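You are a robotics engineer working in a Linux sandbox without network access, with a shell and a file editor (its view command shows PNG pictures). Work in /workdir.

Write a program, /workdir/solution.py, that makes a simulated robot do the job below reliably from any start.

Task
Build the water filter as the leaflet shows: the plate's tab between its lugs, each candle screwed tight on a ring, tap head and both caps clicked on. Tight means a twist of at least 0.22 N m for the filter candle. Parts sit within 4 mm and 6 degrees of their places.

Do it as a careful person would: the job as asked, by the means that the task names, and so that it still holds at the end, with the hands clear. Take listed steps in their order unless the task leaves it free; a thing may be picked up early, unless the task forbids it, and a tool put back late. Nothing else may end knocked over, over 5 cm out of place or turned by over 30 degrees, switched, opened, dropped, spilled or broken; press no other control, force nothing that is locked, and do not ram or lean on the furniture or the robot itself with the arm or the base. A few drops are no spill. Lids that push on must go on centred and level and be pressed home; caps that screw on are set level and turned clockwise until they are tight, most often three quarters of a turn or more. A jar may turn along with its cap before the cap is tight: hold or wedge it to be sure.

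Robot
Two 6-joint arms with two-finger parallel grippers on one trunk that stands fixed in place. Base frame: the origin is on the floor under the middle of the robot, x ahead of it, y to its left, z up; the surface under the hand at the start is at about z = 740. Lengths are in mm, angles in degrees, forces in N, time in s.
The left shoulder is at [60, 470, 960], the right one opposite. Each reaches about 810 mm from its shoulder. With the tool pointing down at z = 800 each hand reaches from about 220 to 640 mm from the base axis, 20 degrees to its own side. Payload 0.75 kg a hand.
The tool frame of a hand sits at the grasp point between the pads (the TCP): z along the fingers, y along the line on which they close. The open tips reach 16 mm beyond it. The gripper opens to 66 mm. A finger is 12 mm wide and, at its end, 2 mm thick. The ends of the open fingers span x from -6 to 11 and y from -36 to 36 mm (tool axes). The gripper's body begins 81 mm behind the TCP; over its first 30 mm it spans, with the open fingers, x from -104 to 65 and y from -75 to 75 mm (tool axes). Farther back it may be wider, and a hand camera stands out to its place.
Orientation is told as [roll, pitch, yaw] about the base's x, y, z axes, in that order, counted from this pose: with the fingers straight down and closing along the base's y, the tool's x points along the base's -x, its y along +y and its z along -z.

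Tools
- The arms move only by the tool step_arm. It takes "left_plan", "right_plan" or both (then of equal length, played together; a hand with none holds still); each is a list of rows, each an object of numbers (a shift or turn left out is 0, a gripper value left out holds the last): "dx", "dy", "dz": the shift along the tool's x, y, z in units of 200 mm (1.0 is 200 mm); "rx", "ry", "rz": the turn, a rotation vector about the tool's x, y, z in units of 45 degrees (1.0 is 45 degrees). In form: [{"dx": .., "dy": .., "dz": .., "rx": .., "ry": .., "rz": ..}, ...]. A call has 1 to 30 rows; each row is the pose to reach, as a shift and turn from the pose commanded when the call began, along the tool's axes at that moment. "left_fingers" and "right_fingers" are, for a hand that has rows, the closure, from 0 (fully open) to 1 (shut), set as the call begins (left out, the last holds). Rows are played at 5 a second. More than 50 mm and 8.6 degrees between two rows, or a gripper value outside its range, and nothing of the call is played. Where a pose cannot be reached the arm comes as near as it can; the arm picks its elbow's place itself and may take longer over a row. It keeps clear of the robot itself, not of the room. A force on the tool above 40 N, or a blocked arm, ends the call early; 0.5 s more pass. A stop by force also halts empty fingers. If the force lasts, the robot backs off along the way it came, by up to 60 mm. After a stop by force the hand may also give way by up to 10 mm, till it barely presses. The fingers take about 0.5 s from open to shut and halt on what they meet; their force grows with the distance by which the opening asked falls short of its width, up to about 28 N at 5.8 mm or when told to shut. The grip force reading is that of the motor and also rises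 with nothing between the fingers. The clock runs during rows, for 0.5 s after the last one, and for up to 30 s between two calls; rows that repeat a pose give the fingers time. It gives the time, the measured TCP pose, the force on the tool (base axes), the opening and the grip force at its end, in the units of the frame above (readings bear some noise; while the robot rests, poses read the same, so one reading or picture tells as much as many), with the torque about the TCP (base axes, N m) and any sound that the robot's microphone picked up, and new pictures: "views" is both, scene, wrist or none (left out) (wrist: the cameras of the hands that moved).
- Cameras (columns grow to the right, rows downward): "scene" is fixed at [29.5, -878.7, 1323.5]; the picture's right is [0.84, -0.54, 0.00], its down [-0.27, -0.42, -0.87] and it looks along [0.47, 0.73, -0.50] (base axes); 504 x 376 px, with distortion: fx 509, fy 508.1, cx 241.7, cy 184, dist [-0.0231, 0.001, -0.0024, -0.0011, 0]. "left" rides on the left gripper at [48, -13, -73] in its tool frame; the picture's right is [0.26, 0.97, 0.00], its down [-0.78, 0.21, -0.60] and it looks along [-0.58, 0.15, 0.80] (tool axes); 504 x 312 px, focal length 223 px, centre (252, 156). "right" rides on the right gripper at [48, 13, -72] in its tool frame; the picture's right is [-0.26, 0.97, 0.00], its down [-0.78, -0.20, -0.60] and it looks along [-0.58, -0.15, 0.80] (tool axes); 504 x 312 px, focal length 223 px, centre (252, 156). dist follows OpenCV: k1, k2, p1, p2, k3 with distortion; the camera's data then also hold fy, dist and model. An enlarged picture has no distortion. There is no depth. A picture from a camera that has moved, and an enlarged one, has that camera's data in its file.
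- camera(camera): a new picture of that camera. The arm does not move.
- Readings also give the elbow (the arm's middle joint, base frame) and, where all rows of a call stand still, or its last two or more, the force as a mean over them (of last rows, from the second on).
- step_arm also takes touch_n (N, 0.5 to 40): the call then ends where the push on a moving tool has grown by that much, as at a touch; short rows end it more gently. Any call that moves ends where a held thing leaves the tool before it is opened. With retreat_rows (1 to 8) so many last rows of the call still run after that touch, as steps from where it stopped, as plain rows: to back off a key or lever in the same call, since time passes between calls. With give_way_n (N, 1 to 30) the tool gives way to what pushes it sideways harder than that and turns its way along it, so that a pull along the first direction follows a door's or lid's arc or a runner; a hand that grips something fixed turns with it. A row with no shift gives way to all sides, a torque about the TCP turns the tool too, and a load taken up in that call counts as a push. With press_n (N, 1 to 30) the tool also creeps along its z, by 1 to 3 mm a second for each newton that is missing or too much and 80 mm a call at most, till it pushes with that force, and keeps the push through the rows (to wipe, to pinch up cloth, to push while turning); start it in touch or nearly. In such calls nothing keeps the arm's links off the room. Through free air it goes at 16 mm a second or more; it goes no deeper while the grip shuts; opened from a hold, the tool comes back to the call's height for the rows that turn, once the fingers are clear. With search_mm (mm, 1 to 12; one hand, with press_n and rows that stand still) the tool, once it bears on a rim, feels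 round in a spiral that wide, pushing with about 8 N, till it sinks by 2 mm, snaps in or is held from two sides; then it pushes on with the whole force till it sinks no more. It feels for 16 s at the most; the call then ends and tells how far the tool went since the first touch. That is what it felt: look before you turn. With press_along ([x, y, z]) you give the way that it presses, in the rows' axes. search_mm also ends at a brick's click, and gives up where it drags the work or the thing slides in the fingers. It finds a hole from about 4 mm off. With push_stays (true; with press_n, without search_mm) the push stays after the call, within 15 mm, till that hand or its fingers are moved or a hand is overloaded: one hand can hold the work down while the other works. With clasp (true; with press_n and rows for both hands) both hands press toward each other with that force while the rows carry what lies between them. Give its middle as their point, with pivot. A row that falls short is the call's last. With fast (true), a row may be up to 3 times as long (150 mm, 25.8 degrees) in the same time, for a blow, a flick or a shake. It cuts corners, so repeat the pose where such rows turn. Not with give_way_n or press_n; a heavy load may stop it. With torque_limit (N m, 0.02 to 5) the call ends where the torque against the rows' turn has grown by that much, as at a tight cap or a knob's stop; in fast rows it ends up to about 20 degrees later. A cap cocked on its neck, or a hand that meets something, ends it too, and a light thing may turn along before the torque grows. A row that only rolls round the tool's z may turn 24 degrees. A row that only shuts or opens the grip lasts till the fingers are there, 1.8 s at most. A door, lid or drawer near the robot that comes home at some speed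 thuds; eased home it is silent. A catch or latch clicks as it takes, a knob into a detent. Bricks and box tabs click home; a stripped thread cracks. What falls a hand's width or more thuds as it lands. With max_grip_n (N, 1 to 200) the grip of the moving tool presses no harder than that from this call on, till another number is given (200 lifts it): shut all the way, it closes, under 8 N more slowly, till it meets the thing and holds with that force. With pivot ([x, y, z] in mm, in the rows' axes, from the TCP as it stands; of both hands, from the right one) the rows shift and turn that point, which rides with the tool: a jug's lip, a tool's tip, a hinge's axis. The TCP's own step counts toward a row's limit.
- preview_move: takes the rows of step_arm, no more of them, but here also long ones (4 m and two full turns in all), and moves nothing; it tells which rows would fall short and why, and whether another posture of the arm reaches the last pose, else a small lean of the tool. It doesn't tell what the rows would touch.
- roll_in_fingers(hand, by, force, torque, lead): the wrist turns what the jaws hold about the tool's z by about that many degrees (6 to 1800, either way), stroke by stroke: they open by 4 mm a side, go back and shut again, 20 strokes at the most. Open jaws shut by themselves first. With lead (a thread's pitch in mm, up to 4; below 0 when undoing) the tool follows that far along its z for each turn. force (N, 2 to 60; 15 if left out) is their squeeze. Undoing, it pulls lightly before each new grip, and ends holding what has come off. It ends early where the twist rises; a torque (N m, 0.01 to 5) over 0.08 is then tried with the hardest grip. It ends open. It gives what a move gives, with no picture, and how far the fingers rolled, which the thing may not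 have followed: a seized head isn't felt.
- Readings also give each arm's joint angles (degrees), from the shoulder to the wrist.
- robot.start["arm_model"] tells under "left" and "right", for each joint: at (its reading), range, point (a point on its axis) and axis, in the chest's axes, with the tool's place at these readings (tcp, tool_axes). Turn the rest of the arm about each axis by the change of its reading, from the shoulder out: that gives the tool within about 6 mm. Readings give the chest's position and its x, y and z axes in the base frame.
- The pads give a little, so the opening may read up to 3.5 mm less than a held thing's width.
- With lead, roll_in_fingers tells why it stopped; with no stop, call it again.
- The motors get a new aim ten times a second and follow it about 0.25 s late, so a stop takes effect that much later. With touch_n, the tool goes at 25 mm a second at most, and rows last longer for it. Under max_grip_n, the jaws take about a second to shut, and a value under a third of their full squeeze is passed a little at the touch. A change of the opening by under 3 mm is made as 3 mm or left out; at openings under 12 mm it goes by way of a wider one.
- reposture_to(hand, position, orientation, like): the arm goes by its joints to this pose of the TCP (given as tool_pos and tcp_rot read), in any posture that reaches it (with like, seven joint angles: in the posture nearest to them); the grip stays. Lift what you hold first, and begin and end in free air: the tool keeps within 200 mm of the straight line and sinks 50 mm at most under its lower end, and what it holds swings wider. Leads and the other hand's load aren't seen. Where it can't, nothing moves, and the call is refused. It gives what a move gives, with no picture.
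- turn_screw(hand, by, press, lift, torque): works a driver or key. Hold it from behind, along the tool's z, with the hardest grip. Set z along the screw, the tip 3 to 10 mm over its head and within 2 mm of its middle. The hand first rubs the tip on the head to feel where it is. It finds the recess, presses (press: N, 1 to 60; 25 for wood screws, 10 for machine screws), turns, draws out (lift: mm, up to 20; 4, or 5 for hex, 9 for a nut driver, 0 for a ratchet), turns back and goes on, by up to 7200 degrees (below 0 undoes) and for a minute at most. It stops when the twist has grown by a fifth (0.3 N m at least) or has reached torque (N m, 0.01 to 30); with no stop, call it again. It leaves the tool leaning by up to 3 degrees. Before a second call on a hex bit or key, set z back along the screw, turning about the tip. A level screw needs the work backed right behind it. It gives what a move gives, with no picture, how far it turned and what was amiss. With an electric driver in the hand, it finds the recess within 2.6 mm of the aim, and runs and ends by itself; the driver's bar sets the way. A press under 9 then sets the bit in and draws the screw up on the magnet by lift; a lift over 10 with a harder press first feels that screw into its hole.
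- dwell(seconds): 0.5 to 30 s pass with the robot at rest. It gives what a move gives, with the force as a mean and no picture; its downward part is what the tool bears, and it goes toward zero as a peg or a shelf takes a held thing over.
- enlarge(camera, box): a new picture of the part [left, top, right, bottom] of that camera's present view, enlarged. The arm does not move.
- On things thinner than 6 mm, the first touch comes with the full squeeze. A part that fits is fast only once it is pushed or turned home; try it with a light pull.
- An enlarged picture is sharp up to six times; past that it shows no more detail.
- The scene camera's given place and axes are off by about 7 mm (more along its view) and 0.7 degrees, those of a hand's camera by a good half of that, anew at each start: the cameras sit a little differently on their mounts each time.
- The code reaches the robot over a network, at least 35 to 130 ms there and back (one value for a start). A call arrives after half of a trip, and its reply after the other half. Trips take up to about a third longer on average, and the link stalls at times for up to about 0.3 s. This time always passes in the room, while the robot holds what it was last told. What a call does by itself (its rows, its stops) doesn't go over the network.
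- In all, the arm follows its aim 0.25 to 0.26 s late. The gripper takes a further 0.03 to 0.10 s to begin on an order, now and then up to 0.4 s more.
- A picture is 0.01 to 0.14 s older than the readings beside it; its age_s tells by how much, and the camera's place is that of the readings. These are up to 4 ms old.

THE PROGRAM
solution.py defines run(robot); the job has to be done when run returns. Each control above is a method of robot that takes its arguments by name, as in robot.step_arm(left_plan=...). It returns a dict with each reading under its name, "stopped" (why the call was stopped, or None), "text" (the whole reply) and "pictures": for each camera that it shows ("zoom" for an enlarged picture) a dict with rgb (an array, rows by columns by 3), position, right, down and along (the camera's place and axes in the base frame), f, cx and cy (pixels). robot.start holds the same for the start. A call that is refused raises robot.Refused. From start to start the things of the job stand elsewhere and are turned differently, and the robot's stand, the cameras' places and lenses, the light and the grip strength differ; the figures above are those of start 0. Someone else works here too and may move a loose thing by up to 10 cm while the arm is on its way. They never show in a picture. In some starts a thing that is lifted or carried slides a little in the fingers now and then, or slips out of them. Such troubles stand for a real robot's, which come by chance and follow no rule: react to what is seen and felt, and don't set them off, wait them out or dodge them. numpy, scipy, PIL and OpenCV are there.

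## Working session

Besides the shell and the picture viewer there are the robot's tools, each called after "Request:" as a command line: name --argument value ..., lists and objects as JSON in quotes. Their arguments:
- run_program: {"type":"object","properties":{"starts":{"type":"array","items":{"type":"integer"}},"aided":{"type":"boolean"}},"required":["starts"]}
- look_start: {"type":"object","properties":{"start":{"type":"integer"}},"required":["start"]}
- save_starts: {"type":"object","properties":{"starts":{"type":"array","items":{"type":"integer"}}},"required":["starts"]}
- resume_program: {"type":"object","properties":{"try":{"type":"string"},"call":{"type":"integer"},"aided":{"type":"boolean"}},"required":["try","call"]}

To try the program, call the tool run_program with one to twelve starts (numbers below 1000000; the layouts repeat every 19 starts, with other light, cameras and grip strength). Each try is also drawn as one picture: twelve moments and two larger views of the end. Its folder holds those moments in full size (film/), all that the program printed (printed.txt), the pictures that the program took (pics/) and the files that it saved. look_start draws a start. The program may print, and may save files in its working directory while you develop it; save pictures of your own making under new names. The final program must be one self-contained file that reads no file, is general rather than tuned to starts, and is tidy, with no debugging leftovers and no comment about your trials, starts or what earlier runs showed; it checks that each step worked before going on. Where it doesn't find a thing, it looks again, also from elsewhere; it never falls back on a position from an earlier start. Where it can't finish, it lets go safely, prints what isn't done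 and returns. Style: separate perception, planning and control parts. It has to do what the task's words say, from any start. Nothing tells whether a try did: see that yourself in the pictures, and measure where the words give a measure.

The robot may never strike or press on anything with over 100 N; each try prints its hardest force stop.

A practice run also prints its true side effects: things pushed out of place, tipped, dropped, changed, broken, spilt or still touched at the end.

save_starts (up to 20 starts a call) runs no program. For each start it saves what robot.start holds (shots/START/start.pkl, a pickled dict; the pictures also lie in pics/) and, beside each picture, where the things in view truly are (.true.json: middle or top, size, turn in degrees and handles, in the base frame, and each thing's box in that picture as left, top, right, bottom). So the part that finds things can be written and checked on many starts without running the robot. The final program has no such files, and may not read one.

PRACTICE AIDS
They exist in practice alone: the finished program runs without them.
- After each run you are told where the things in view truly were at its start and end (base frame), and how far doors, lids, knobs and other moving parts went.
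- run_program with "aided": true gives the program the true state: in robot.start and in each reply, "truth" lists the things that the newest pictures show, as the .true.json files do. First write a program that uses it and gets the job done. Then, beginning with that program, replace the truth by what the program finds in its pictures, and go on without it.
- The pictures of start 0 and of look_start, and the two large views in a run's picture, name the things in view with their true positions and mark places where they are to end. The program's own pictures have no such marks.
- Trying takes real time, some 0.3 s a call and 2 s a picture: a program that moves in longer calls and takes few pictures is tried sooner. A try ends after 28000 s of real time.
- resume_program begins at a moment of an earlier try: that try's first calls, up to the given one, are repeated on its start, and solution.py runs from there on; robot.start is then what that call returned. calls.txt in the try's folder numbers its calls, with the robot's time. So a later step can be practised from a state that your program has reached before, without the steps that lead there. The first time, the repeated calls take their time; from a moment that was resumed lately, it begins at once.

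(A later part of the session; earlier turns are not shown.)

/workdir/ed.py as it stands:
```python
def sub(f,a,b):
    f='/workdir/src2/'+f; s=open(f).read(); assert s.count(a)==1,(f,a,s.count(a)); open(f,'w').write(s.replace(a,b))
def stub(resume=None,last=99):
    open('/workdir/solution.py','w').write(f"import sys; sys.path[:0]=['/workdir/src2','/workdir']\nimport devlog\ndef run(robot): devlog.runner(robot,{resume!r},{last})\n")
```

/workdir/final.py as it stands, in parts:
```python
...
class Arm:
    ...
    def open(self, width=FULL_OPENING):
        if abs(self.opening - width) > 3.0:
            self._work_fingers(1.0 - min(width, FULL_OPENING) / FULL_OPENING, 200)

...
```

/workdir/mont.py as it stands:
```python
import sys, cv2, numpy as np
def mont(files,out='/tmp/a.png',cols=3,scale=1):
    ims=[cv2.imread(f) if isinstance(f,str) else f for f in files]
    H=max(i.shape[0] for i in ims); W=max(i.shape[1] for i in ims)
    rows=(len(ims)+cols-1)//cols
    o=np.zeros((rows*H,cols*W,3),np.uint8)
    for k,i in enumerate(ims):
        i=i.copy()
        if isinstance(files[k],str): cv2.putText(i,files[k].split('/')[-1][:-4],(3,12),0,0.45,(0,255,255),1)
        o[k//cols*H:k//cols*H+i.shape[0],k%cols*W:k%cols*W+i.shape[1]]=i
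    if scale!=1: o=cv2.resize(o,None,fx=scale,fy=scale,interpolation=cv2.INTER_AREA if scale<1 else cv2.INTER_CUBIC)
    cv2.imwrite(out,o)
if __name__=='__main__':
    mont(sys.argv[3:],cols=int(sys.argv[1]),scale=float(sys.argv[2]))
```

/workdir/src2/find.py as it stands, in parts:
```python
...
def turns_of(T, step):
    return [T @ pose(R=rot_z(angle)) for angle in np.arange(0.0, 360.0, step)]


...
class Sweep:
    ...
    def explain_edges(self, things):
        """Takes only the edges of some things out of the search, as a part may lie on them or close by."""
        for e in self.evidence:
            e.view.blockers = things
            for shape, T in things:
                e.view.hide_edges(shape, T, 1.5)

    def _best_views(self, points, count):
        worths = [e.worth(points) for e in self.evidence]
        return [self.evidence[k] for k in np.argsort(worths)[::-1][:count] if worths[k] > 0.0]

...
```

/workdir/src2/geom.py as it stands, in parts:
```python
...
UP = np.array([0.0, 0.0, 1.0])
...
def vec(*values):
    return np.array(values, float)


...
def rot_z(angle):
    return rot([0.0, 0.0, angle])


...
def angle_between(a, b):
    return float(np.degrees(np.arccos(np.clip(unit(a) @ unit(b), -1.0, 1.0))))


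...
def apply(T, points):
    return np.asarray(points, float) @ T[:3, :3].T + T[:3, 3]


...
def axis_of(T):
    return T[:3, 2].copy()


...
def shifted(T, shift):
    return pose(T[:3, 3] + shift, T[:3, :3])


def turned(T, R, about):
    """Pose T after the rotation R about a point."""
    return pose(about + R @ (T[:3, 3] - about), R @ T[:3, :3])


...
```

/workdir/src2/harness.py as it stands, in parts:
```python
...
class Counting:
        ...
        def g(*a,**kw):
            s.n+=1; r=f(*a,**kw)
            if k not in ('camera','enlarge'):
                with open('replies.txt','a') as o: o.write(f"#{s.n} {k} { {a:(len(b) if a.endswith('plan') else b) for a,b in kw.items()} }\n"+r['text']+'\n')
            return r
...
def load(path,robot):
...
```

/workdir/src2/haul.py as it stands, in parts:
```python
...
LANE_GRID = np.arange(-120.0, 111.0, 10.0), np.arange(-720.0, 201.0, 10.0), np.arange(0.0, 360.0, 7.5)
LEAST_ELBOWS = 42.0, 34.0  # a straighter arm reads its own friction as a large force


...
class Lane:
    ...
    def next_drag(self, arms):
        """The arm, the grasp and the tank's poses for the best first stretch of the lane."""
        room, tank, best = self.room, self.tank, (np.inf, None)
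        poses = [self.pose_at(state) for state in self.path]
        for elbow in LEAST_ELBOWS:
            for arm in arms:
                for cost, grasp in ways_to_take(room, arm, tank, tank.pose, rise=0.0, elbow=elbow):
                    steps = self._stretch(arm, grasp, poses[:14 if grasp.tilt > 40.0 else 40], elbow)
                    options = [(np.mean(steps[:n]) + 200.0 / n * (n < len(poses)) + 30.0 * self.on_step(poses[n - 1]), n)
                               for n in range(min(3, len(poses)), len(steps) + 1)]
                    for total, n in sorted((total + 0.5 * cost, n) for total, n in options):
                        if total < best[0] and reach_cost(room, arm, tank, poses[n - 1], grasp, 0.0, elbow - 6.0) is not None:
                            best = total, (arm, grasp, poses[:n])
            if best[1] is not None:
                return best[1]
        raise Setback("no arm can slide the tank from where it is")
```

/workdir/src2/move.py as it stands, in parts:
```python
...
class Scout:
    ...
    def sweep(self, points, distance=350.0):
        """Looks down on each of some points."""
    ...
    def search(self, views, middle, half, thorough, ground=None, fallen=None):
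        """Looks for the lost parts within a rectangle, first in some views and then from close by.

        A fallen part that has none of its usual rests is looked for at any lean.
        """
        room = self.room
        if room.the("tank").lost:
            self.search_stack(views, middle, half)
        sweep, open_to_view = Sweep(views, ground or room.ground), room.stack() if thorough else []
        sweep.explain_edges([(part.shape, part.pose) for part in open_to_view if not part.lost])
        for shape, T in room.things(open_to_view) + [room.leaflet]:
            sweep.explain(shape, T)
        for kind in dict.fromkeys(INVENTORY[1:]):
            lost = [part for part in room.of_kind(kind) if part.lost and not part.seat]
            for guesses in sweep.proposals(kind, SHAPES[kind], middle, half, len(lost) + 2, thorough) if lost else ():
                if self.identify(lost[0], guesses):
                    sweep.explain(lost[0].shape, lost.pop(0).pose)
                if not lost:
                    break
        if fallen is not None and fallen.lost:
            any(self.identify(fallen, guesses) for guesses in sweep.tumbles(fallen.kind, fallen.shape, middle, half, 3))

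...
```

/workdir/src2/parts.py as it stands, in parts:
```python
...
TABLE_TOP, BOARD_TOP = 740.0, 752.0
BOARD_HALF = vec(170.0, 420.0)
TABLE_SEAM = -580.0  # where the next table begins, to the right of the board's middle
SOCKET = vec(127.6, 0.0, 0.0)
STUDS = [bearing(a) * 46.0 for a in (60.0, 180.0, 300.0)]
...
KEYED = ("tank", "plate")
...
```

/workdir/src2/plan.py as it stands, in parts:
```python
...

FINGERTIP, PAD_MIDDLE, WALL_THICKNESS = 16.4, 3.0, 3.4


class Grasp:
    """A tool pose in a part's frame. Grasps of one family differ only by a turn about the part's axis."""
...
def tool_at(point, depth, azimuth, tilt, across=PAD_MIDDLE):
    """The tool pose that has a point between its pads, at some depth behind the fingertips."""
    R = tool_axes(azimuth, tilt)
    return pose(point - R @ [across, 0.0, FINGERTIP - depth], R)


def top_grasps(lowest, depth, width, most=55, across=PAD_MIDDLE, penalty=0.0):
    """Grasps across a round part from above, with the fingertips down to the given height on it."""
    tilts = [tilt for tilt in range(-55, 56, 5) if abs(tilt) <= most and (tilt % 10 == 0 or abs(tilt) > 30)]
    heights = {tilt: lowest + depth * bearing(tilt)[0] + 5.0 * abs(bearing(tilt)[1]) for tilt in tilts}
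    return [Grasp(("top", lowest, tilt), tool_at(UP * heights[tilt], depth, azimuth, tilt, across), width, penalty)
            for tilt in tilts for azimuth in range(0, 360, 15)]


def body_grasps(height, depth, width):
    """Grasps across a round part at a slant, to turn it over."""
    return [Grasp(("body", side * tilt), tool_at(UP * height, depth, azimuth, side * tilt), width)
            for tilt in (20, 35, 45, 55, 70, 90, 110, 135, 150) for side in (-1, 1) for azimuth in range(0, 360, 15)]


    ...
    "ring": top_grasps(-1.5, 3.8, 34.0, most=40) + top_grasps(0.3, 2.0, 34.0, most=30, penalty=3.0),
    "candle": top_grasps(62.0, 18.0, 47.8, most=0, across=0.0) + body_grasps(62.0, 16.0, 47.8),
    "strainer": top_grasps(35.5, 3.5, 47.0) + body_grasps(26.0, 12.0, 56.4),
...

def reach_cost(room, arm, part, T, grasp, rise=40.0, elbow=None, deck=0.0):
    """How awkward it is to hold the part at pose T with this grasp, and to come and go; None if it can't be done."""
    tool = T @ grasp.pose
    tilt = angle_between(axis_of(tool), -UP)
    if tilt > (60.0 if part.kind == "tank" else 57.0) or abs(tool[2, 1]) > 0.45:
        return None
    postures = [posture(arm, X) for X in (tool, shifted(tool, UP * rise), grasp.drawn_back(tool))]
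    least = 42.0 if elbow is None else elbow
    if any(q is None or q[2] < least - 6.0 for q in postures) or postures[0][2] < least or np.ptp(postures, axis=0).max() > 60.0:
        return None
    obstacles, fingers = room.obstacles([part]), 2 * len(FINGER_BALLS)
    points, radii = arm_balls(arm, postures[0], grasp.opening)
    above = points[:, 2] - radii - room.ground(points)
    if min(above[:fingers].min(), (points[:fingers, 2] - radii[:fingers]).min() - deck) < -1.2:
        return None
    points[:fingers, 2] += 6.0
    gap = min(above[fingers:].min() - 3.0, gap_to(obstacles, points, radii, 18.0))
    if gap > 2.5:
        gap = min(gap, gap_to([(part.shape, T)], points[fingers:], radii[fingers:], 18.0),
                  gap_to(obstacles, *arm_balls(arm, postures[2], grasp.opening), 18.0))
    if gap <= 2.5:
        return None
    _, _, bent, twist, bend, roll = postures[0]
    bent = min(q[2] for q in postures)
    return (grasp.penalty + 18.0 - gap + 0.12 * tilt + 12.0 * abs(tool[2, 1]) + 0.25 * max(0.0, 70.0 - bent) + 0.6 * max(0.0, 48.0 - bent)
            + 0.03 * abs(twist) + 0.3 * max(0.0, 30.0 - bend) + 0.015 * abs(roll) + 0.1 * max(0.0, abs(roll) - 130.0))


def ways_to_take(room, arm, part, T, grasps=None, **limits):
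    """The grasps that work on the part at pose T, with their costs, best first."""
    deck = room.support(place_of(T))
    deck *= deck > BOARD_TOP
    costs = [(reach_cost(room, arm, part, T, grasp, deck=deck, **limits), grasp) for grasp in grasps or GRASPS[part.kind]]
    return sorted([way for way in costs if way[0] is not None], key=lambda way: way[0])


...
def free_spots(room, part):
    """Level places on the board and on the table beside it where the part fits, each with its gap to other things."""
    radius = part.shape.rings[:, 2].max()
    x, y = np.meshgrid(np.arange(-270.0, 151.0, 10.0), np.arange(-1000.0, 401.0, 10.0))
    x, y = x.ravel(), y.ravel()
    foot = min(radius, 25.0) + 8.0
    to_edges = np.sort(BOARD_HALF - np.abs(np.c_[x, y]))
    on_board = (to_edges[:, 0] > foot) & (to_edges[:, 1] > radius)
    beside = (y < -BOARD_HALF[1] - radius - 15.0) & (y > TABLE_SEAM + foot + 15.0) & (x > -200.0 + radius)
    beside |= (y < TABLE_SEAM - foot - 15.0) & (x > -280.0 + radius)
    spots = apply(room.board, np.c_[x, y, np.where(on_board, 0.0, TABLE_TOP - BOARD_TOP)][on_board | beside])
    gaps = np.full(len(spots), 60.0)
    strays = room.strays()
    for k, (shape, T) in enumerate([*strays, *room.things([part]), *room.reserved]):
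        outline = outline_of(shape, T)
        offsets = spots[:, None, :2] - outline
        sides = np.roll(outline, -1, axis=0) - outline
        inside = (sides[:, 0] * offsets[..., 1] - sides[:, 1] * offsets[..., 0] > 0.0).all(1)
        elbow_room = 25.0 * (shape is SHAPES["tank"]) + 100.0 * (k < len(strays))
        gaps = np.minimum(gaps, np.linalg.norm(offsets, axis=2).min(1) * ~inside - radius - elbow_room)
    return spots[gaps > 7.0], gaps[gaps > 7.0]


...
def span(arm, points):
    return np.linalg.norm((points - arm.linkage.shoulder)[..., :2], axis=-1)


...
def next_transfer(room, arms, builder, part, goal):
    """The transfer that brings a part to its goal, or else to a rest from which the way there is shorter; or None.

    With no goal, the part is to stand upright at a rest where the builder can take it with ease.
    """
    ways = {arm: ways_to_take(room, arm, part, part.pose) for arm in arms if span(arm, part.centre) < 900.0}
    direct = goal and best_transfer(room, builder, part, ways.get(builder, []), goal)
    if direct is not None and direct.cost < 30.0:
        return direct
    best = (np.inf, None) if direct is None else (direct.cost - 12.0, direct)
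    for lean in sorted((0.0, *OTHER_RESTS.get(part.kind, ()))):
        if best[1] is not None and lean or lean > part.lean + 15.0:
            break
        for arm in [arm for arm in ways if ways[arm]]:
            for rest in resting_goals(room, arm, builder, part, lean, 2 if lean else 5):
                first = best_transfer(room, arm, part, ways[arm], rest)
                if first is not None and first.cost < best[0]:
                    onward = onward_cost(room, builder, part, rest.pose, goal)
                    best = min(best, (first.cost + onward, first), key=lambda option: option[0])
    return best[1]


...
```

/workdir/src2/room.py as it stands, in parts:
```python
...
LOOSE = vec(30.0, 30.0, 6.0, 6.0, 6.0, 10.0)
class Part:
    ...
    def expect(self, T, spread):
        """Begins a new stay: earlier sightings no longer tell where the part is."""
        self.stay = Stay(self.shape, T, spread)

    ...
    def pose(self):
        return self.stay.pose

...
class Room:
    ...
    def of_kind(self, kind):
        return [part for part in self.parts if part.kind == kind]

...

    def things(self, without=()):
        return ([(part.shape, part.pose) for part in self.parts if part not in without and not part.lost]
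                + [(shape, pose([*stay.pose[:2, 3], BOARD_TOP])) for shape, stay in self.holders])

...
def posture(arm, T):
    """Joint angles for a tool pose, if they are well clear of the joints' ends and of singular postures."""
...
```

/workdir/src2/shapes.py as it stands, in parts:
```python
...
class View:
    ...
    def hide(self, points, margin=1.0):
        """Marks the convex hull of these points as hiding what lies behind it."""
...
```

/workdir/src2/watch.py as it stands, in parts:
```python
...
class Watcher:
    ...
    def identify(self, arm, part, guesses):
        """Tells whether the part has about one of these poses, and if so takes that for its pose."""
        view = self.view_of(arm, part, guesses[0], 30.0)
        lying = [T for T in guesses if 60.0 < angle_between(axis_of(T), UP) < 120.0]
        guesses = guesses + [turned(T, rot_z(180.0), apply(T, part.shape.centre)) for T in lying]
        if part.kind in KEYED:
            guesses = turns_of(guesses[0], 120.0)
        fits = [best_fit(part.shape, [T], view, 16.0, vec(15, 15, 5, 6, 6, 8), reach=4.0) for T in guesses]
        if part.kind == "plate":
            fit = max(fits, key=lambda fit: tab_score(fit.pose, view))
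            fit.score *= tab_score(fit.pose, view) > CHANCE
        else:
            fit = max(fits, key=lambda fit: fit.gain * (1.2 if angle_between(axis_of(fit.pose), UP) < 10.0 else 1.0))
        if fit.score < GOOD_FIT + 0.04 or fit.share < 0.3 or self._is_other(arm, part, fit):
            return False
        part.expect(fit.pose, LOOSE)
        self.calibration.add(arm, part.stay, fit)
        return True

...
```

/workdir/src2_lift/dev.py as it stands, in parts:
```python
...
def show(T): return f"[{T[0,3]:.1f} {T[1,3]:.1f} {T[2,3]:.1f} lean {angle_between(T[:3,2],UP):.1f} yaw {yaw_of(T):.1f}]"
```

```bash
cd /workdir && grep -n "identify ('strainer'" runs/051_start45/log.txt | cut -c1-130 | head -14; cat > /tmp/t4.py <<'E'
import sys; sys.path[:0]=['/workdir/src2','/workdir']
import pickle
v,T,truth=pickle.load(open('/workdir/runs/051_start45/views.pkl','rb'))
for t in truth:
    if 'strainer' in t['name']: print(t)
E
python3 /tmp/t4.py; python3 mont.py 5 0.5 runs/051_start45/m04[5-9]*.jpg runs/051_start45/m05[0-3]*.jpg
```

```text
75: < identify ('strainer', False, 2, '[694.4 468.9 762.9 lean 80.0 yaw 152.3]', '[0.0 0.0 752.0 lean 0.0 yaw 0.0]') 2s
85: < identify ('strainer', False, 2, '[739.7 -266.0 774.9 lean 80.0 yaw -118.9]', '[0.0 0.0 752.0 lean 0.0 yaw 0.0]') 2s
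98: < identify ('strainer', False, 3, '[688.7 488.0 740.0 lean 0.0 yaw 0.0]', '[0.0 0.0 752.0 lean 0.0 yaw 0.0]') 3s
108: < identify ('strainer', False, 1, '[327.9 143.7 762.9 lean 80.0 yaw 0.0]', '[0.0 0.0 752.0 lean 0.0 yaw 0.0]') 1s
115: < identify ('strainer', False, 1, '[331.1 181.5 762.9 lean 80.0 yaw 0.0]', '[0.0 0.0 752.0 lean 0.0 yaw 0.0]') 1s
122: < identify ('strainer', False, 1, '[331.1 153.1 762.9 lean 80.0 yaw 0.0]', '[0.0 0.0 752.0 lean 0.0 yaw 0.0]') 1s
130: < identify ('strainer', False, 1, '[331.1 150.0 762.9 lean 80.0 yaw 0.0]', '[0.0 0.0 752.0 lean 0.0 yaw 0.0]') 1s
137: < identify ('strainer', False, 1, '[331.1 135.9 762.9 lean 80.0 yaw -4.6]', '[0.0 0.0 752.0 lean 0.0 yaw 0.0]') 1s
144: < identify ('strainer', False, 1, '[331.1 172.0 762.9 lean 80.0 yaw 0.0]', '[0.0 0.0 752.0 lean 0.0 yaw 0.0]') 1s
152: < identify ('strainer', False, 1, '[327.9 143.7 762.9 lean 80.0 yaw 0.0]', '[0.0 0.0 752.0 lean 0.0 yaw 0.0]') 1s
159: < identify ('strainer', False, 1, '[365.7 8.1 774.9 lean 80.0 yaw 0.0]', '[0.0 0.0 752.0 lean 0.0 yaw 0.0]') 1s
166: < identify ('strainer', False, 1, '[331.1 156.3 762.9 lean 80.0 yaw 0.0]', '[0.0 0.0 752.0 lean 0.0 yaw 0.0]') 1s
174: < identify ('strainer', False, 1, '[327.9 153.1 762.9 lean 80.0 yaw 0.0]', '[0.0 0.0 752.0 lean 0.0 yaw 0.0]') 1s
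181: < identify ('strainer', False, 1, '[331.1 153.1 762.9 lean 80.0 yaw 0.0]', '[0.0 0.0 752.0 lean 0.0 yaw 0.0]') 1s
{'name': 'strainer cup', 'centre': [681.0, 495.0, 765.0], 'size': [56.0, 53.0, 42.0], 'yaw': -177.0, 'tilt': 81, 'foot_top_z': [724.0, 806.0]}
```

View /tmp/a.png

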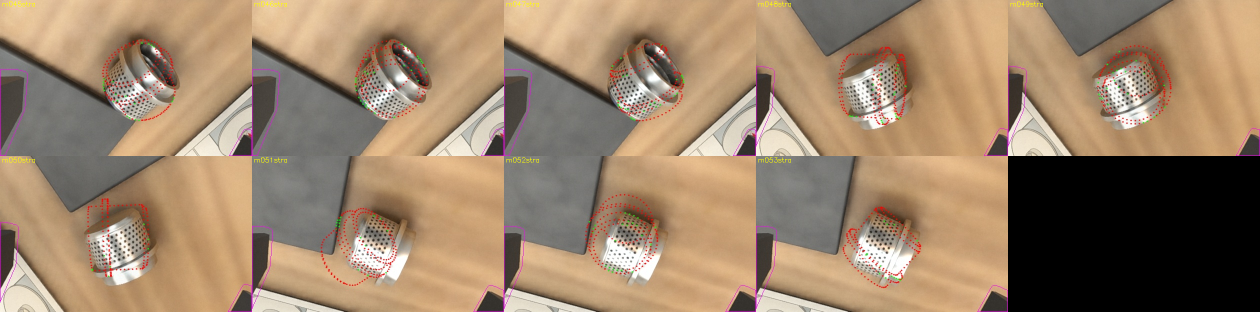

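```bash
cd /workdir && sed -n 1,356p src2/shapes.py
```

```text
from geom import *

# =============================================================================
# Perception: pictures, shapes and their edges
# =============================================================================

EDGE_CONTRAST = 12.0  # the step in grey levels that counts as half an edge
CHANCE = 0.25  # the mean response along edges that are not there, in a busy picture
EDGE_WORTH = 0.2  # neighbouring edge points err together, so each counts for less than one


class View:
    """A picture without distortion, with its camera's pose and what hides parts of it."""

    def __init__(self, picture, camera_pose=None):
        self.f, self.cx, self.cy = float(picture["f"]), float(picture["cx"]), float(picture["cy"])
        rgb = np.asarray(picture["rgb"], np.uint8)
        if picture.get("dist") is not None:
            lens = np.array([[self.f, 0, self.cx - 0.5], [0, picture.get("fy", self.f), self.cy - 0.5], [0, 0, 1]])
            ideal = lens.copy()
            ideal[1, 1] = self.f
            rgb = cv2.undistort(rgb, lens, np.asarray(picture["dist"], float), None, ideal)
        if camera_pose is None:
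            axes = np.c_[picture["right"], picture["down"], picture["along"]]
            camera_pose = pose(picture["position"], Rotation.from_matrix(axes).as_matrix())
        self.rgb, self.pose = rgb, camera_pose
        self.height, self.width = rgb.shape[:2]
        self.hidden = np.zeros(rgb.shape[:2], np.uint8)
        self.blockers = []
        self.smooth = cv2.GaussianBlur(rgb.astype(np.float32), (0, 0), 0.7)

    @property
    def eye(self):
        return self.pose[:3, 3]

    def depth(self, points):
        return (np.asarray(points, float) - self.eye) @ self.pose[:3, 2]

    def project(self, points):
        local = (np.asarray(points, float) - self.eye) @ self.pose[:3, :3]
        return self.f * local[..., :2] / np.maximum(local[..., 2:], 1.0) + [self.cx, self.cy]

    def rays(self, pixels):
        flat = (np.asarray(pixels, float) - [self.cx, self.cy]) / self.f
        return np.concatenate([flat, np.ones_like(flat[..., :1])], -1) @ self.pose[:3, :3].T

    def on_level(self, pixels, z):
        rays = self.rays(pixels)
        return self.eye + rays * ((z - self.eye[2]) / np.minimum(rays[..., 2], -1e-3))[..., None]

    def within(self, pixels, border):
        u, v = pixels[..., 0], pixels[..., 1]
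        return (u > border) & (u < self.width - border) & (v > border) & (v < self.height - border)

    def shows(self, pixels, border=3):
        rows, columns = np.clip(pixels[..., 1], 0, self.height - 1), np.clip(pixels[..., 0], 0, self.width - 1)
        return self.within(pixels, border) & (self.hidden[rows.astype(int), columns.astype(int)] == 0)

    def sees(self, points):
        """Which points no other known thing stands in front of."""
        free = np.ones(len(points), bool)
        for shape, T in self.blockers:
            to_local = inverse(T)
            eye = apply(to_local, self.eye)
            rays = apply(to_local, points) - eye
            near = np.linalg.norm(np.cross(unit(rays), shape.centre - eye), axis=1) < shape.size
            if near.any():
                free[near] &= (1.0 - shape.cast(eye, rays[near])[0]) * np.linalg.norm(rays[near], axis=1) < 2.0
        return free

    def colours(self, pixels):
        grid = np.atleast_3d(pixels.reshape(len(pixels), -1, 2) - 0.5).astype(np.float32)
        found = cv2.remap(self.smooth, grid[..., 0], grid[..., 1], cv2.INTER_LINEAR, borderMode=cv2.BORDER_REPLICATE)
        return found.reshape(pixels.shape[:-1] + (3,))

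    def box_round(self, points, margin):
        """The box of the view's own proportions that holds the points; None if that is about the whole view."""
        size = vec(self.width, self.height)
        pixels = np.clip(self.project(points), 0.0, size)
        border = margin * self.f / max(float(np.median(self.depth(points))), 30.0)
        low, high = pixels.min(0) - border, pixels.max(0) + border
        share = max(((high - low) / size).max(), 1.0 / 6.0)
        if share > 0.9:
            return None
        corner = np.clip((low + high - size * share) / 2, 0.0, size * (1.0 - share))
        return np.r_[corner, corner + size * share]

    def hide_edges(self, shape, T, margin):
        """Masks the lines that a known thing draws in the view, lest they be taken for another's."""
        if self.depth(apply(T, shape.centre)) > 20.0:
            radius = margin * self.f / self.depth(apply(T, shape.centre))
            for pixel in Edges(shape, T, self, count=4.0 * shape.size / margin).in_picture(T)[0]:
                cv2.circle(self.hidden, tuple(pixel.astype(int).tolist()), int(radius + 1.5), 1, -1)

    def hide(self, points, margin=1.0):
        """Marks the convex hull of these points as hiding what lies behind it."""
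        points = points[self.depth(points) > 3.0]
        if len(points) < 3:
            return
        hull = cv2.convexHull(np.clip(self.project(points), -2e4, 2e4).astype(np.int32))
        cv2.fillConvexPoly(self.hidden, hull, 1)
        thickness = int(2 * margin * self.f / np.median(self.depth(points)))
        cv2.polylines(self.hidden, [hull], True, 1, int(np.clip(thickness, 1, 100)))


def creases(profile):
    """The corners of a profile that are sharp enough to show as a line."""
    corners = np.array(profile, float)
    slopes = [heading(step) for step in np.diff(corners, axis=0)]
    bends = [90.0] + [abs(wrap(b - a)) for a, b in zip(slopes, slopes[1:])] + [90.0]
    return [tuple(corner) for corner, bend in zip(corners, bends) if bend > 22.0 and corner[0] > 0]


class Shape:
    """A part's surface, made of upright bodies of revolution and boxes.

    A lathe is (colour, (x, y) of its axis, profile of (radius, z) corners);
    a box is (colour, lowest corner, highest corner).
    """

    def __init__(self, lathes=(), boxes=(), clear=False):
        self.lathes, self.boxes, self.clear = lathes, boxes, clear
        bands = [(x, y, *a, *b) for _, (x, y), profile in lathes for a, b in zip(profile, profile[1:])]
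        self.bands = np.array(bands, float).reshape(-1, 6)
        self.rings = np.array(sorted({(x, y, *corner) for _, (x, y), profile in lathes for corner in creases(profile)}), float)
        self.face_colours = np.array([c for c, _, profile in lathes for _ in profile[1:]] + [b[0] for b in boxes] + [""])
        corners = np.array([(i, j, k) for i in (0, 1) for j in (0, 1) for k in (0, 1)])
        pairs = [(a, b) for a in range(8) for b in range(a) if np.abs(corners[a] - corners[b]).sum() == 1]
        solids = [np.where(corners, high, low).astype(float) for _, low, high in boxes]
        self.lines = np.array([(s[a], s[b]) for s in solids for a, b in pairs], float).reshape(-1, 2, 3)
        self.hull = np.vstack([circle(r, z, 16) + [x, y, 0] for _, (x, y), profile in lathes for r, z in profile] + solids)
        self.centre = vec(0.0, 0.0, (self.hull[:, 2].min() + self.hull[:, 2].max()) / 2)
        self.size = float(np.linalg.norm(self.hull - self.centre, axis=1).max())
        self.skin = self._skin(max(8.0, self.size / 6))

    def _skin(self, spacing):
        points = [self.lines.reshape(-1, 3), self.lines.mean(1)]
        for x, y, r0, z0, r1, z1 in self.bands:
            for share in np.linspace(0.0, 1.0, int(np.hypot(r1 - r0, z1 - z0) / spacing) + 2):
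                r, z = r0 + share * (r1 - r0), z0 + share * (z1 - z0)
                points.append(circle(r, z, int(2 * np.pi * r / spacing) + 1) + [x, y, 0])
        points = np.vstack(points)
        return points[np.unique(np.round(points / spacing * 1.5), axis=0, return_index=True)[1]]

    def distance(self, points):
        """How far each point is from the surface."""
        x, y, r0, z0, r1, z1 = self.bands.T[:, None, :]
        r, z = np.hypot(points[:, :1] - x, points[:, 1:2] - y) - r0, points[:, 2:] - z0
        share = np.clip((r * (r1 - r0) + z * (z1 - z0)) / ((r1 - r0) ** 2 + (z1 - z0) ** 2), 0.0, 1.0)
        nearest = np.hypot(r - share * (r1 - r0), z - share * (z1 - z0)).min(1, initial=np.inf)
        for _, low, high in self.boxes:
            nearest = np.minimum(nearest, np.linalg.norm(points - np.clip(points, low, high), axis=1))
        return nearest

    def cast(self, origin, rays):
        """For each ray the share of its length at which it first meets a face, and that face's number."""
        x, y, r0, z0, r1, z1 = self.bands.T[:, None, :]
        dx, dy, dz = rays.T[:, :, None]
        ox, oy, oz = origin[0] - x, origin[1] - y, origin[2]
        flat = np.abs(z1 - z0) < 1e-6
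        with np.errstate(all="ignore"):
            slope = (r1 - r0) / np.where(flat, 1.0, z1 - z0)
            reach = r0 + slope * (oz - z0)
            a = dx * dx + dy * dy - (slope * dz) ** 2
            b = ox * dx + oy * dy - reach * slope * dz
            root = np.sqrt(b * b - a * (ox * ox + oy * oy - reach * reach))
            shares = np.full(a.shape, np.inf)
            for t in ((-b - root) / a, (-b + root) / a):
                z = oz + t * dz
                shares = np.where(((z - z0) * (z - z1) <= 0) & (t > 0) & (t < shares), t, shares)
            t = (z0 - oz) / dz
            r = np.hypot(ox + t * dx, oy + t * dy)
            shares = np.where(flat, np.where(((r - r0) * (r - r1) <= 0) & (t > 0), t, np.inf), shares)
            for _, low, high in self.boxes:
                t0, t1 = (low - origin) / rays, (high - origin) / rays
                near, far = np.minimum(t0, t1).max(1), np.maximum(t0, t1).min(1)
                shares = np.c_[shares, np.where((near <= far) & (near > 0), near, np.inf)]
        first = shares.min(1)
        return first, np.where(np.isfinite(first), shares.argmin(1), -1)

    def edges(self, eye, spacing):
        """Points and tangents of the creases and outlines that can be seen from the eye."""
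        points, tangents = [], []

        def add_line(a, b):
            count = int(round(norm(b - a) / spacing))
            if count:
                points.append(a + (b - a) * ((np.arange(count) + 0.5) / count)[:, None])
                tangents.append(np.tile(unit(b - a), (count, 1)))

        for x, y, r, z in self.rings:
            around = circle(1.0, 0.0, int(np.clip(2 * np.pi * r / spacing, 8, 160)))
            points.append(around * r + [x, y, z])
            tangents.append(np.c_[-around[:, 1], around[:, 0], around[:, 2]])
        for x, y, r0, z0, r1, z1 in self.bands:
            if abs(z1 - z0) > 1e-6:
                away = eye - [x, y, 0]
                cosine = (r0 + (r1 - r0) / (z1 - z0) * (eye[2] - z0)) / max(norm(away[:2]), 1e-6)
                for side in (-1, 1) if abs(cosine) < 1 else ():
                    out = bearing(heading(away) + side * np.degrees(np.arccos(cosine)))
                    add_line(out * (r0 + 0.02) + [x, y, z0], out * (r1 + 0.02) + [x, y, z1])
        for a, b in self.lines:
            add_line(a, b)
        points, tangents = np.vstack(points), np.vstack(tangents)
        if self.clear:
            return points, tangents
        rays = points - eye
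        seen = (1.0 - self.cast(eye, rays)[0]) * np.linalg.norm(rays, axis=1) < 0.3
        return points[seen], tangents[seen]


def joined(placed):
    """One shape made of several, each given with its upright pose in the frame of the whole."""
    lathes = [(colour, apply(T, [*axis, 0.0])[:2], [(r, z + T[2, 3]) for r, z in profile])
              for shape, T in placed for colour, axis, profile in shape.lathes if not shape.clear]
    return Shape(lathes, [(colour, low + place_of(T), high + place_of(T)) for shape, T in placed for colour, low, high in shape.boxes])


class Edges:
    """The edge points of a shape that one view shows, in the shape's own frame."""

    def __init__(self, shape, T, view, count=None):
        self.view, count = view, count or (150 if shape.clear else 60)
        eye = apply(inverse(T), view.eye)
        pixel = max(view.depth(apply(T, shape.centre)), 20.0) / view.f
        spacing = max(min(shape.size, 200 * pixel) * 2 * np.pi / count, 2.0 * pixel)
        self.points, self.tangents = shape.edges(eye, spacing)
        self.total = len(self.points)
        pixels, normals = self.in_picture(T)
        keep = view.shows(pixels + 2 * normals) & view.shows(pixels - 2 * normals) & (view.depth(apply(T, self.points)) > 10)
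        keep &= view.sees(apply(T, self.points))
        self.points, self.tangents = self.points[keep], self.tangents[keep]

    def in_picture(self, T):
        pixels = self.view.project(apply(T, self.points))
        along = unit(self.view.project(apply(T, self.points + 0.05 * self.tangents)) - pixels)
        return pixels, np.c_[-along[:, 1], along[:, 0]]

    def responses(self, T, reach):
        """How much of an edge the picture has at each step along each point's normal."""
        pixels, normals = self.in_picture(T)
        steps = np.arange(-reach - 2, reach + 3, dtype=float)
        along = np.c_[normals[:, 1], -normals[:, 0]][:, None]
        spots = pixels[:, None] + steps[None, :, None] * normals[:, None]
        left, middle, right = (self.view.colours(spots + k * along) for k in (-1.0, 0.0, 1.0))
        across = np.linalg.norm((left + middle + right)[:, 2:] - (left + middle + right)[:, :-2], axis=2) / 3
        lengthwise = np.linalg.norm(right - left, axis=2)[:, 1:-1]
        before, here, after = across[:, :-2], across[:, 1:-1], across[:, 2:]
        peak = (here >= before) & (here > after) & self.view.shows(spots[:, 2:-2], 1)
        offsets = steps[2:-2] + np.where(peak, 0.5 * (after - before) / np.maximum(2 * here - before - after, 1e-3), 0)
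        aligned = here ** 2 / (here ** 2 + (3.0 * lengthwise[:, 1:-1]) ** 2 + 1e-6)
        return pixels, normals, offsets, peak * aligned * here ** 2 / (here ** 2 + EDGE_CONTRAST ** 2)


class Fit:
    """A fitted pose, the mean response along its edges, and how many and what share of them are in view.

    For the calibration it also holds what the picture alone tells: the pose of the shape's
    middle in the camera's frame, and the information matrix of that pose along the base axes.
    """

    def __init__(self, T, score, count, share, seen, information):
        self.pose, self.score, self.count, self.share, self.seen, self.information = T, score, count, share, seen, information

    @property
    def gain(self):
        """How much more of the picture's edges the fit explains than chance would."""
        return (self.score - CHANCE) * self.count


def edge_equations(edges, T, pivot, sigma):
    """Normal equations for a shift (mm) and a turn about the pivot (degrees), and the summed response."""
    view = edges.view
    if len(edges.points) < 3:
        return np.zeros((6, 6)), np.zeros(6), 0.0
    pixels, normals, offsets, strength = edges.responses(T, int(np.ceil(2.5 * sigma)))
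    weights = strength * np.exp(-0.5 * (offsets / sigma) ** 2)
    total = weights.sum(1)
    miss = (weights * offsets).sum(1) / (total + 1e-6)
    trust = total / (total + 0.25) / (sigma ** 2 + (weights * offsets ** 2).sum(1) / (total + 1e-6) - miss ** 2)
    world = apply(T, edges.points)
    flat = (pixels - [view.cx, view.cy]) / view.f
    pull = np.c_[normals, -(normals * flat).sum(1)] @ view.pose[:3, :3].T * (view.f / view.depth(world))[:, None]
    jacobian = np.c_[pull, np.radians(np.cross(world - pivot, pull))]
    weighted = jacobian.T * trust * EDGE_WORTH
    return weighted @ jacobian, weighted @ miss, float(weights.max(1).sum())


def fit_shape(shape, start, view, spread, reach=6.0, prior=None, pivot=None):
    """Moves a shape from the start pose till its edges lie on those in the view.

    spread tells how far the pose may be from the prior (the start, if left out), as three shifts of
    the pivot and three turns about it along the base axes, or as a whole information matrix.
    """
    prior = start if prior is None else prior
    pivot = shape.centre if pivot is None else pivot
    stiffness = np.diag(1.0 / np.asarray(spread, float) ** 2) if np.ndim(spread) == 1 else spread
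    T, sigma = start, reach / 2.0
    while True:
        edges = Edges(shape, T, view)
        for _ in range(3):
            about = apply(T, pivot)
            information, pull, _ = edge_equations(edges, T, about, max(sigma, 0.8))
            drift = np.r_[about - apply(prior, pivot), rot_log(T[:3, :3] @ prior[:3, :3].T)]
            T = nudged(T, np.linalg.solve(information + stiffness, pull - stiffness @ drift), about)
        if sigma <= 0.8:
            break
        sigma *= 0.62
    middle = T @ pose(shape.centre)
    information, pull, response = edge_equations(edges, T, place_of(middle), 0.9)
    information += np.diag(1.0 / vec(50, 50, 50, 10, 10, 10) ** 2)
    seen = inverse(view.pose) @ nudged(middle, np.linalg.solve(information, pull), place_of(middle))
    count = len(edges.points)
    return Fit(T, response / max(count, 12), count, count / max(edges.total, 1), seen, information)


def slide_search(shape, T, view, reach, keep=3):
    """Poses, best first, at which the shape's edges match when it is slid across the view by up to reach (mm)."""
    edges = Edges(shape, T, view)
    centre = apply(T, shape.centre)
    if len(edges.points) < 6:
        return [T]
    per_mm = view.f / max(view.depth(centre), 20.0)
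    scale = min(1.0, 28.0 / (shape.size * per_mm), 45.0 / (reach * per_mm))
    span = int(np.ceil(reach * per_mm * scale))
    maps = direction_maps(view, scale)
    maps = np.pad(maps, ((0, 0), (span, span), (span, span)), constant_values=CHANCE)
    pixels, normals = edges.in_picture(T)
    bins = np.round(np.arctan2(normals[:, 1], normals[:, 0]) / np.pi * len(maps)).astype(int) % len(maps)
    votes = np.zeros((2 * span + 1, 2 * span + 1), np.float32)
    for k, (u, v) in zip(bins, (pixels * scale).astype(int)):
        votes += maps[k, v:v + 2 * span + 1, u:u + 2 * span + 1]
    rows, columns = np.nonzero(votes >= cv2.dilate(votes, np.ones((5, 5))))
    best = np.argsort(-votes[rows, columns])[:keep]
    spot = view.project(centre)
    found = []
    for shift in (np.c_[columns, rows][best] - span) / scale:
        found.append(turned(T, rot_between(view.rays(spot), view.rays(spot + shift)), view.eye))
    return found


def direction_maps(view, scale, bins=12):
    """Edge responses of a shrunken view, one map for each direction of the edge's normal."""
    size = (int(np.ceil(view.width * scale)), int(np.ceil(view.height * scale)))
    small = cv2.GaussianBlur(cv2.resize(view.rgb, size, interpolation=cv2.INTER_AREA).astype(np.float32), (0, 0), 0.6)
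    gx, gy = cv2.Sobel(small, cv2.CV_32F, 1, 0) / 4, cv2.Sobel(small, cv2.CV_32F, 0, 1) / 4
    xx, xy, yy = (gx * gx).sum(2), (gx * gy).sum(2), (gy * gy).sum(2)
    power = xx + yy + 1e-6
    strength = power / (power + (1.6 * EDGE_CONTRAST) ** 2)
    hidden = cv2.resize(view.hidden, size, interpolation=cv2.INTER_NEAREST) > 0
    maps = []
    for a in np.arange(bins) * np.pi / bins:
        c, s = np.float32(np.cos(a)), np.float32(np.sin(a))
        aligned = (c * c * xx + 2 * c * s * xy + s * s * yy) / power
        maps.append(np.where(hidden, np.float32(CHANCE), cv2.GaussianBlur(strength * aligned ** 4, (0, 0), 0.6)))
    return np.array(maps)
```

```bash
cd /workdir && cat > /tmp/e7.py <<'E'
from ed import *
sub('parts.py','''TABLE_SEAM = -580.0  # where the next table begins, to the right of the board's middle
''','''TABLE_FRONT, TABLE_SEAM = -220.0, -580.0  # in the board's frame: the table's near edge, and where the next table begins
''')
sub('room.py','''    def things(self, without=()):''','''    def ground_lines(self):
        """The ends of the straight edges that the board and the tables show."""
        corners = [vec(x, y, 0.0) * [*BOARD_HALF, 1.0] for x, y in ((-1, -1), (1, -1), (1, 1), (-1, 1))]
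        lines = [(a + UP * z, b + UP * z) for a, b in zip(corners, corners[1:] + corners[:1]) for z in (0.0, TABLE_TOP - BOARD_TOP)]
        corner = vec(TABLE_FRONT, TABLE_SEAM, TABLE_TOP - BOARD_TOP)
        return apply(self.board, lines + [(corner, corner + [0.0, 1300.0, 0.0]), (corner, corner + [500.0, 0.0, 0.0])])

    def things(self, without=()):''')
sub('find.py','''    def _best_views(self, points, count):''','''    def explain_lines(self, lines):
        for e, (a, b) in itertools.product(self.evidence, lines):
            for piece in np.array_split(np.linspace(a, b, 120), 12):
                e.view.hide(piece, 3.0)

    def _best_views(self, points, count):''')
sub('move.py','''        sweep.explain_edges([(part.shape, part.pose) for part in open_to_view if not part.lost])
''','''        sweep.explain_lines(room.ground_lines())
        sweep.explain_edges([(part.shape, part.pose) for part in open_to_view if not part.lost])
''')
sub('plan.py','(x > -200.0 + radius)','(x > TABLE_FRONT + 20.0 + radius)')
sub('watch.py','''        lying = [T for T in guesses if 60.0 < angle_between(axis_of(T), UP) < 120.0]
        guesses = guesses + [turned(T, rot_z(180.0), apply(T, part.shape.centre)) for T in lying]
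        if part.kind in KEYED:
            guesses = turns_of(guesses[0], 120.0)
        fits =''','''        leaning = [T for T in guesses if 15.0 < angle_between(axis_of(T), UP) < 120.0]
        guesses = guesses + [turned(T, rot_z(angle), apply(T, part.shape.centre)) for T in leaning for angle in range(30, 360, 30)]
        if part.kind in KEYED:
            guesses = turns_of(guesses[0], 120.0)
        fits =''')
E
PYTHONPATH=/workdir python3 /tmp/e7.py; grep -n "def apply" -A4 src2/geom.py; sed -i 's/        leaning = \[T for T in guesses/        aslant = [T for T in guesses/; s/for T in leaning for angle/for T in aslant for angle/' src2/watch.py; python3 -c "
from ed import *
stub(('051',2),99)"
```

```text
97:def apply(T, points):
98-    return np.asarray(points, float) @ T[:3, :3].T + T[:3, 3]
99-
100-
101-def place_of(T):
```

Request:
resume_program --try "051_start45" --call 38 --aided true

```text
start 45: the program ran to its end; ended at 496 s after 188 calls; force stops 0; side effects: none; picture: runs/052_start45/film.png
truly, at the start (base frame, mm): filter tank middle [587.0, 35.0, 848.0], turned -88.0 degrees; candle plate middle [618.0, 241.0, 780.0], turned -88.0 degrees; sealing ring middle [505.0, -84.0, 762.0], turned -88.0 degrees; sealing ring middle [508.0, -154.0, 762.0], turned -88.0 degrees; sealing ring middle [511.0, -224.0, 762.0], turned -88.0 degrees; filter barrel middle [644.0, -178.0, 819.0], turned -88.0 degrees; filter lid middle [462.0, 360.0, 766.0], turned -88.0 degrees; strainer cup middle [681.0, 495.0, 765.0], turned -177.0 degrees; filter candle middle [692.0, -305.0, 776.0], turned 57.0 degrees; filter candle middle [595.0, -335.0, 803.0], turned -88.0 degrees; filter candle middle [500.0, -339.0, 803.0],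 turned -88.0 degrees; dust cap middle [458.0, 204.0, 760.0], turned 118.0 degrees; tap head middle [442.0, 124.0, 766.0], turned -88.0 degrees; vent cap middle [457.0, -122.0, 761.0], turned 86.0 degrees; black work board middle [555.0, 33.0, 754.0], turned -88.0 degrees
truly, at the end (base frame, mm): filter tank middle [505.0, 18.0, 848.0], turned -91.0 degrees; candle plate middle [618.0, 241.0, 780.0], turned -88.0 degrees; sealing ring middle [505.0, -84.0, 762.0], turned -88.0 degrees; filter barrel middle [408.0, -841.0, 807.0], turned -131.0 degrees; filter lid middle [462.0, 360.0, 766.0], turned -88.0 degrees; strainer cup middle [681.0, 495.0, 765.0], turned -177.0 degrees; filter candle middle [704.0, -313.0, 776.0], turned -33.0 degrees; filter candle middle [435.0, -214.0, 803.0], turned -72.0 degrees; filter candle middle [500.0, -339.0, 803.0], turned -88.0 degrees; dust cap middle [458.0, 204.0, 760.0], turned 118.0 degrees; tap head middle [442.0, 124.0, 766.0], turned -88.0 degrees; vent cap middle [457.0, -122.0, 761.0], turned 86.0 degrees
While placing the tank: no arm can take the candle where it is.
While placing the tank: no arm can take the candle where it is.
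While placing the tank: no arm can take the candle where it is.
While placing the tank: no arm can take the candle where it is.
While placing the tank: no arm can take the candle where it is.
While placing the tank: no arm can take the candle where it is.
While placing the tank: no arm can take the candle where it is.
While placing the tank: no arm can take the candle where it is.
END 3
```

```bash
cd /workdir && grep -n "identify\|review\|next_transfer\|take_hold\|While" runs/052_start45/log.txt | cut -c1-150 | head -40; ls runs/052_start45/*.pkl
```

```text
6: < identify ('tank', True, 1, '[541.8 3.8 752.0 lean 0.0 yaw 176.0]', '[543.0 8.9 752.1 lean 0.0 yaw 178.4]') 1s
15: < identify ('plate', True, 1, '[629.8 235.8 752.0 lean 0.0 yaw -176.0]', '[629.9 231.0 752.0 lean 0.1 yaw -178.5]') 1s
18: < identify ('lid', True, 1, '[469.8 347.8 752.0 lean 0.0 yaw 0.0]', '[465.8 352.2 751.9 lean 0.0 yaw -0.0]') 0s
22: < identify ('barrel', True, 2, '[637.8 -188.2 752.0 lean 0.0 yaw 0.0]', '[641.8 -188.5 752.3 lean 0.0 yaw -2.7]') 1s
25: < identify ('candle', True, 1, '[495.5 -348.8 752.0 lean 0.0 yaw 0.0]', '[495.9 -347.8 752.3 lean 0.0 yaw -0.1]') 0s
28: < identify ('candle', True, 1, '[592.4 -343.1 752.0 lean 0.0 yaw 0.0]', '[590.9 -345.1 752.3 lean 0.0 yaw -0.0]') 0s
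32: < identify ('candle', False, 1, '[455.5 198.7 752.0 lean 0.0 yaw 0.0]', '[0.0 0.0 752.0 lean 0.0 yaw 0.0]') 0s
46: < identify ('candle', True, 1, '[677.7 -368.8 776.7 lean 90.5 yaw -123.9]', '[675.8 -369.1 776.2 lean 90.1 yaw -133.7]') 1s
49: < identify ('ring', True, 1, '[505.6 -161.9 759.5 lean 0.0 yaw 0.0]', '[506.4 -162.1 758.8 lean 0.0 yaw 0.3]') 1s
52: < identify ('ring', True, 1, '[508.1 -231.9 759.5 lean 0.0 yaw 0.0]', '[508.5 -232.1 758.9 lean 0.0 yaw -0.3]') 1s
55: < identify ('ring', True, 1, '[505.6 -91.9 759.5 lean 0.0 yaw 0.0]', '[504.5 -91.8 758.9 lean 0.0 yaw 0.0]') 1s
58: < identify ('dust cap', True, 1, '[457.8 197.9 752.0 lean 0.0 yaw 0.0]', '[459.2 197.4 752.1 lean 0.1 yaw 0.1]') 1s
61: < identify ('tap head', True, 1, '[442.8 117.8 752.0 lean 0.0 yaw 0.0]', '[442.9 116.5 751.7 lean 0.0 yaw 0.1]') 1s
76: < identify ('strainer', True, 2, '[679.3 481.7 740.0 lean 0.0 yaw 0.0]', '[684.9 463.8 761.6 lean 81.1 yaw 89.3]') 3s
79: < identify ('vent cap', True, 1, '[454.0 -128.5 752.0 lean 0.0 yaw 0.0]', '[455.3 -129.0 751.8 lean 0.0 yaw -1.6]') 1s
81: > review ('candle', '[675.9 -368.9 776.4 lean 90.1 yaw -122.9]')
84: < next_transfer None 0s
85: > review ('barrel', '[641.8 -188.0 752.3 lean 0.1 yaw -2.5]')
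89: < next_transfer ('right', '10.4', ('wall', 1, 25), False) 5s
90: > take_hold ('right', 'barrel', ('wall', 1, 25), '[642.0 -188.4 752.3 lean 0.0 yaw -4.7]', 'call', 149)
92: < take_hold ('open', 1.1) 0s
97: > review ('candle', '[675.0 -368.9 777.4 lean 90.5 yaw -123.3]')
100: < next_transfer None 0s
101: > review ('candle', '[591.1 -344.8 752.4 lean 0.1 yaw -0.1]')
105: < next_transfer ('right', '3.6', ('top', 62.0, 0), False) 2s
106: > take_hold ('right', 'candle', ('top', 62.0, 0), '[591.3 -345.0 752.4 lean 0.0 yaw -0.1]', 'call', 178)
110: < take_hold ('open', 46.6) 0s
116: > review ('candle', '[671.1 -366.2 776.4 lean 90.1 yaw -173.0]')
119: < next_transfer None 1s
120:While placing the tank: no arm can take the candle where it is.
121: > review ('candle', '[671.0 -366.3 776.0 lean 90.1 yaw -139.9]')
124: < next_transfer None 1s
125:While placing the tank: no arm can take the candle where it is.
126: > review ('candle', '[671.5 -366.5 776.6 lean 90.0 yaw -111.8]')
129: < next_transfer None 1s
130:While placing the tank: no arm can take the candle where it is.
131: > review ('candle', '[671.0 -366.3 776.1 lean 90.0 yaw -129.2]')
134: < next_transfer None 1s
135:While placing the tank: no arm can take the candle where it is.
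136: > review ('candle', '[671.2 -366.3 776.1 lean 90.1 yaw -130.2]')
runs/052_start45/ck02_38.pkl
runs/052_start45/ck03_143.pkl
runs/052_start45/fail_204.pkl
runs/052_start45/fail_207.pkl
runs/052_start45/fail_210.pkl
runs/052_start45/fail_213.pkl
runs/052_start45/fail_216.pkl
runs/052_start45/fail_219.pkl
runs/052_start45/fail_222.pkl
runs/052_start45/fail_225.pkl
runs/052_start45/fail_226.pkl
runs/052_start45/views.pkl
```

```bash
cd /workdir && cat > /tmp/e8.py <<'E'
from ed import *
sub('haul.py','LEAST_ELBOWS = 42.0, 34.0  # a straighter arm reads its own friction as a large force\n','')
sub('plan.py','''FINGERTIP, PAD_MIDDLE, WALL_THICKNESS = 16.4, 3.0, 3.4
''','''FINGERTIP, PAD_MIDDLE, WALL_THICKNESS = 16.4, 3.0, 3.4
LEAST_ELBOWS = 42.0, 34.0  # as a rule and in need: a straight arm reads its own friction as a large force
''')
sub('plan.py','''def body_grasps(height, depth, width):
    """Grasps across a round part at a slant, to turn it over."""
    return [Grasp(("body", side * tilt), tool_at(UP * height, depth, azimuth, side * tilt), width)
            for tilt in (20, 35, 45, 55, 70, 90, 110, 135, 150) for side in (-1, 1) for azimuth in range(0, 360, 15)]''',
'''def body_grasps(height, depth, width, tilts=(20, 35, 45, 55, 70, 90, 110, 135, 150), penalty=0.0):
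    """Grasps across a round part at a slant, to turn it over."""
    return [Grasp(("body", height, side * tilt), tool_at(UP * height, depth, azimuth, side * tilt), width, penalty)
            for tilt in tilts for side in (-1, 1) for azimuth in range(0, 360, 15)]''')
sub('plan.py','''    "candle": top_grasps(62.0, 18.0, 47.8, most=0, across=0.0) + body_grasps(62.0, 16.0, 47.8),''',
'''    "candle": (top_grasps(62.0, 18.0, 47.8, most=0, across=0.0) + body_grasps(62.0, 16.0, 47.8)
               + body_grasps(32.0, 13.0, 47.8, (135, 144), 10.0) + body_grasps(78.0, 13.0, 47.8, (36, 45), 10.0)),''')
sub('plan.py','rise=40.0, elbow=None, deck=0.0','rise=40.0, elbow=LEAST_ELBOWS[0], deck=0.0')
sub('plan.py','''    least = 42.0 if elbow is None else elbow
    if any(q is None or q[2] < least - 6.0 for q in postures) or postures[0][2] < least or''','''    if any(q is None or q[2] < elbow - 6.0 for q in postures) or postures[0][2] < elbow or''')
sub('plan.py','''    ways = {arm: ways_to_take(room, arm, part, part.pose) for arm in arms if span(arm, part.centre) < 900.0}
''','''    for elbow in LEAST_ELBOWS:
        ways = {arm: ways_to_take(room, arm, part, part.pose, elbow=elbow) for arm in arms if span(arm, part.centre) < 900.0}
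        if any(ways.values()):
            break
''')
E
PYTHONPATH=/workdir python3 /tmp/e8.py; cat > /tmp/t2.py <<'E'
import sys; sys.path[:0]=['/workdir/src2','/workdir']
from job import *
from dev import *
import harness,time
job=harness.load('/workdir/runs/052_start45/fail_207.pkl',None)
room=job.room; arm=job.right
c=[p for p in room.of_kind('candle') if p.lean>45][0]; T0=c.pose
for dx,dy in ((0,0),(15,-10),(30,-20),(45,-30),(60,-40)):
    c.expect(shifted(T0,[dx,dy,0]),LOOSE)
    print(c.centre,[[('%.0f'%k,g.family,round(posture(arm,c.pose@g.pose)[2])) for k,g in ways_to_take(room,arm,c,c.pose,elbow=e)[:2]] for e in LEAST_ELBOWS])
c.expect(T0,LOOSE)
for k in range(4):
    t0=time.time(); t=next_transfer(room,job.arms,arm,c,None); print(t.cost,t.grasp.family,show(t.result),time.time()-t0); c.expect(t.result,LOOSE)
    if c.lean<1: break
E
python3 /tmp/t2.py
```

```text
[ 700.1 -323.7  776.6] [[('13', ('body', 62.0, -135), 51), ('13', ('body', 62.0, -135), 65)], [('13', ('body', 62.0, -135), 51), ('13', ('body', 62.0, -135), 65)]]
[ 715.1 -333.7  776.6] [[('15', ('body', 62.0, -135), 58), ('22', ('body', 32.0, -135), 67)], [('15', ('body', 62.0, -135), 58), ('22', ('body', 32.0, -135), 67)]]
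[ 730.1 -343.7  776.6] [[('16', ('body', 62.0, -135), 51), ('24', ('body', 32.0, -135), 61)], [('16', ('body', 62.0, -135), 51), ('24', ('body', 32.0, -135), 61)]]
[ 745.1 -353.7  776.6] [[('26', ('body', 32.0, -135), 53), ('26', ('body', 32.0, 135), 53)], [('26', ('body', 32.0, -135), 53), ('26', ('body', 32.0, 135), 53)]]
[ 760.1 -363.7  776.6] [[], []]
48.9117017808355 ('body', 32.0, -135) [409.3 -345.2 776.7 lean 90.5 yaw -120.0] 1.1893162727355957
35.120218664541085 ('body', 62.0, 90) [409.3 -345.2 776.7 lean 90.5 yaw -120.0] 1.2365453243255615
35.12021866454113 ('body', 62.0, 90) [409.3 -345.2 776.7 lean 90.5 yaw -120.0] 1.1255052089691162
35.12021866454113 ('body', 62.0, 90) [409.3 -345.2 776.7 lean 90.5 yaw -120.0] 0.9628384113311768
```

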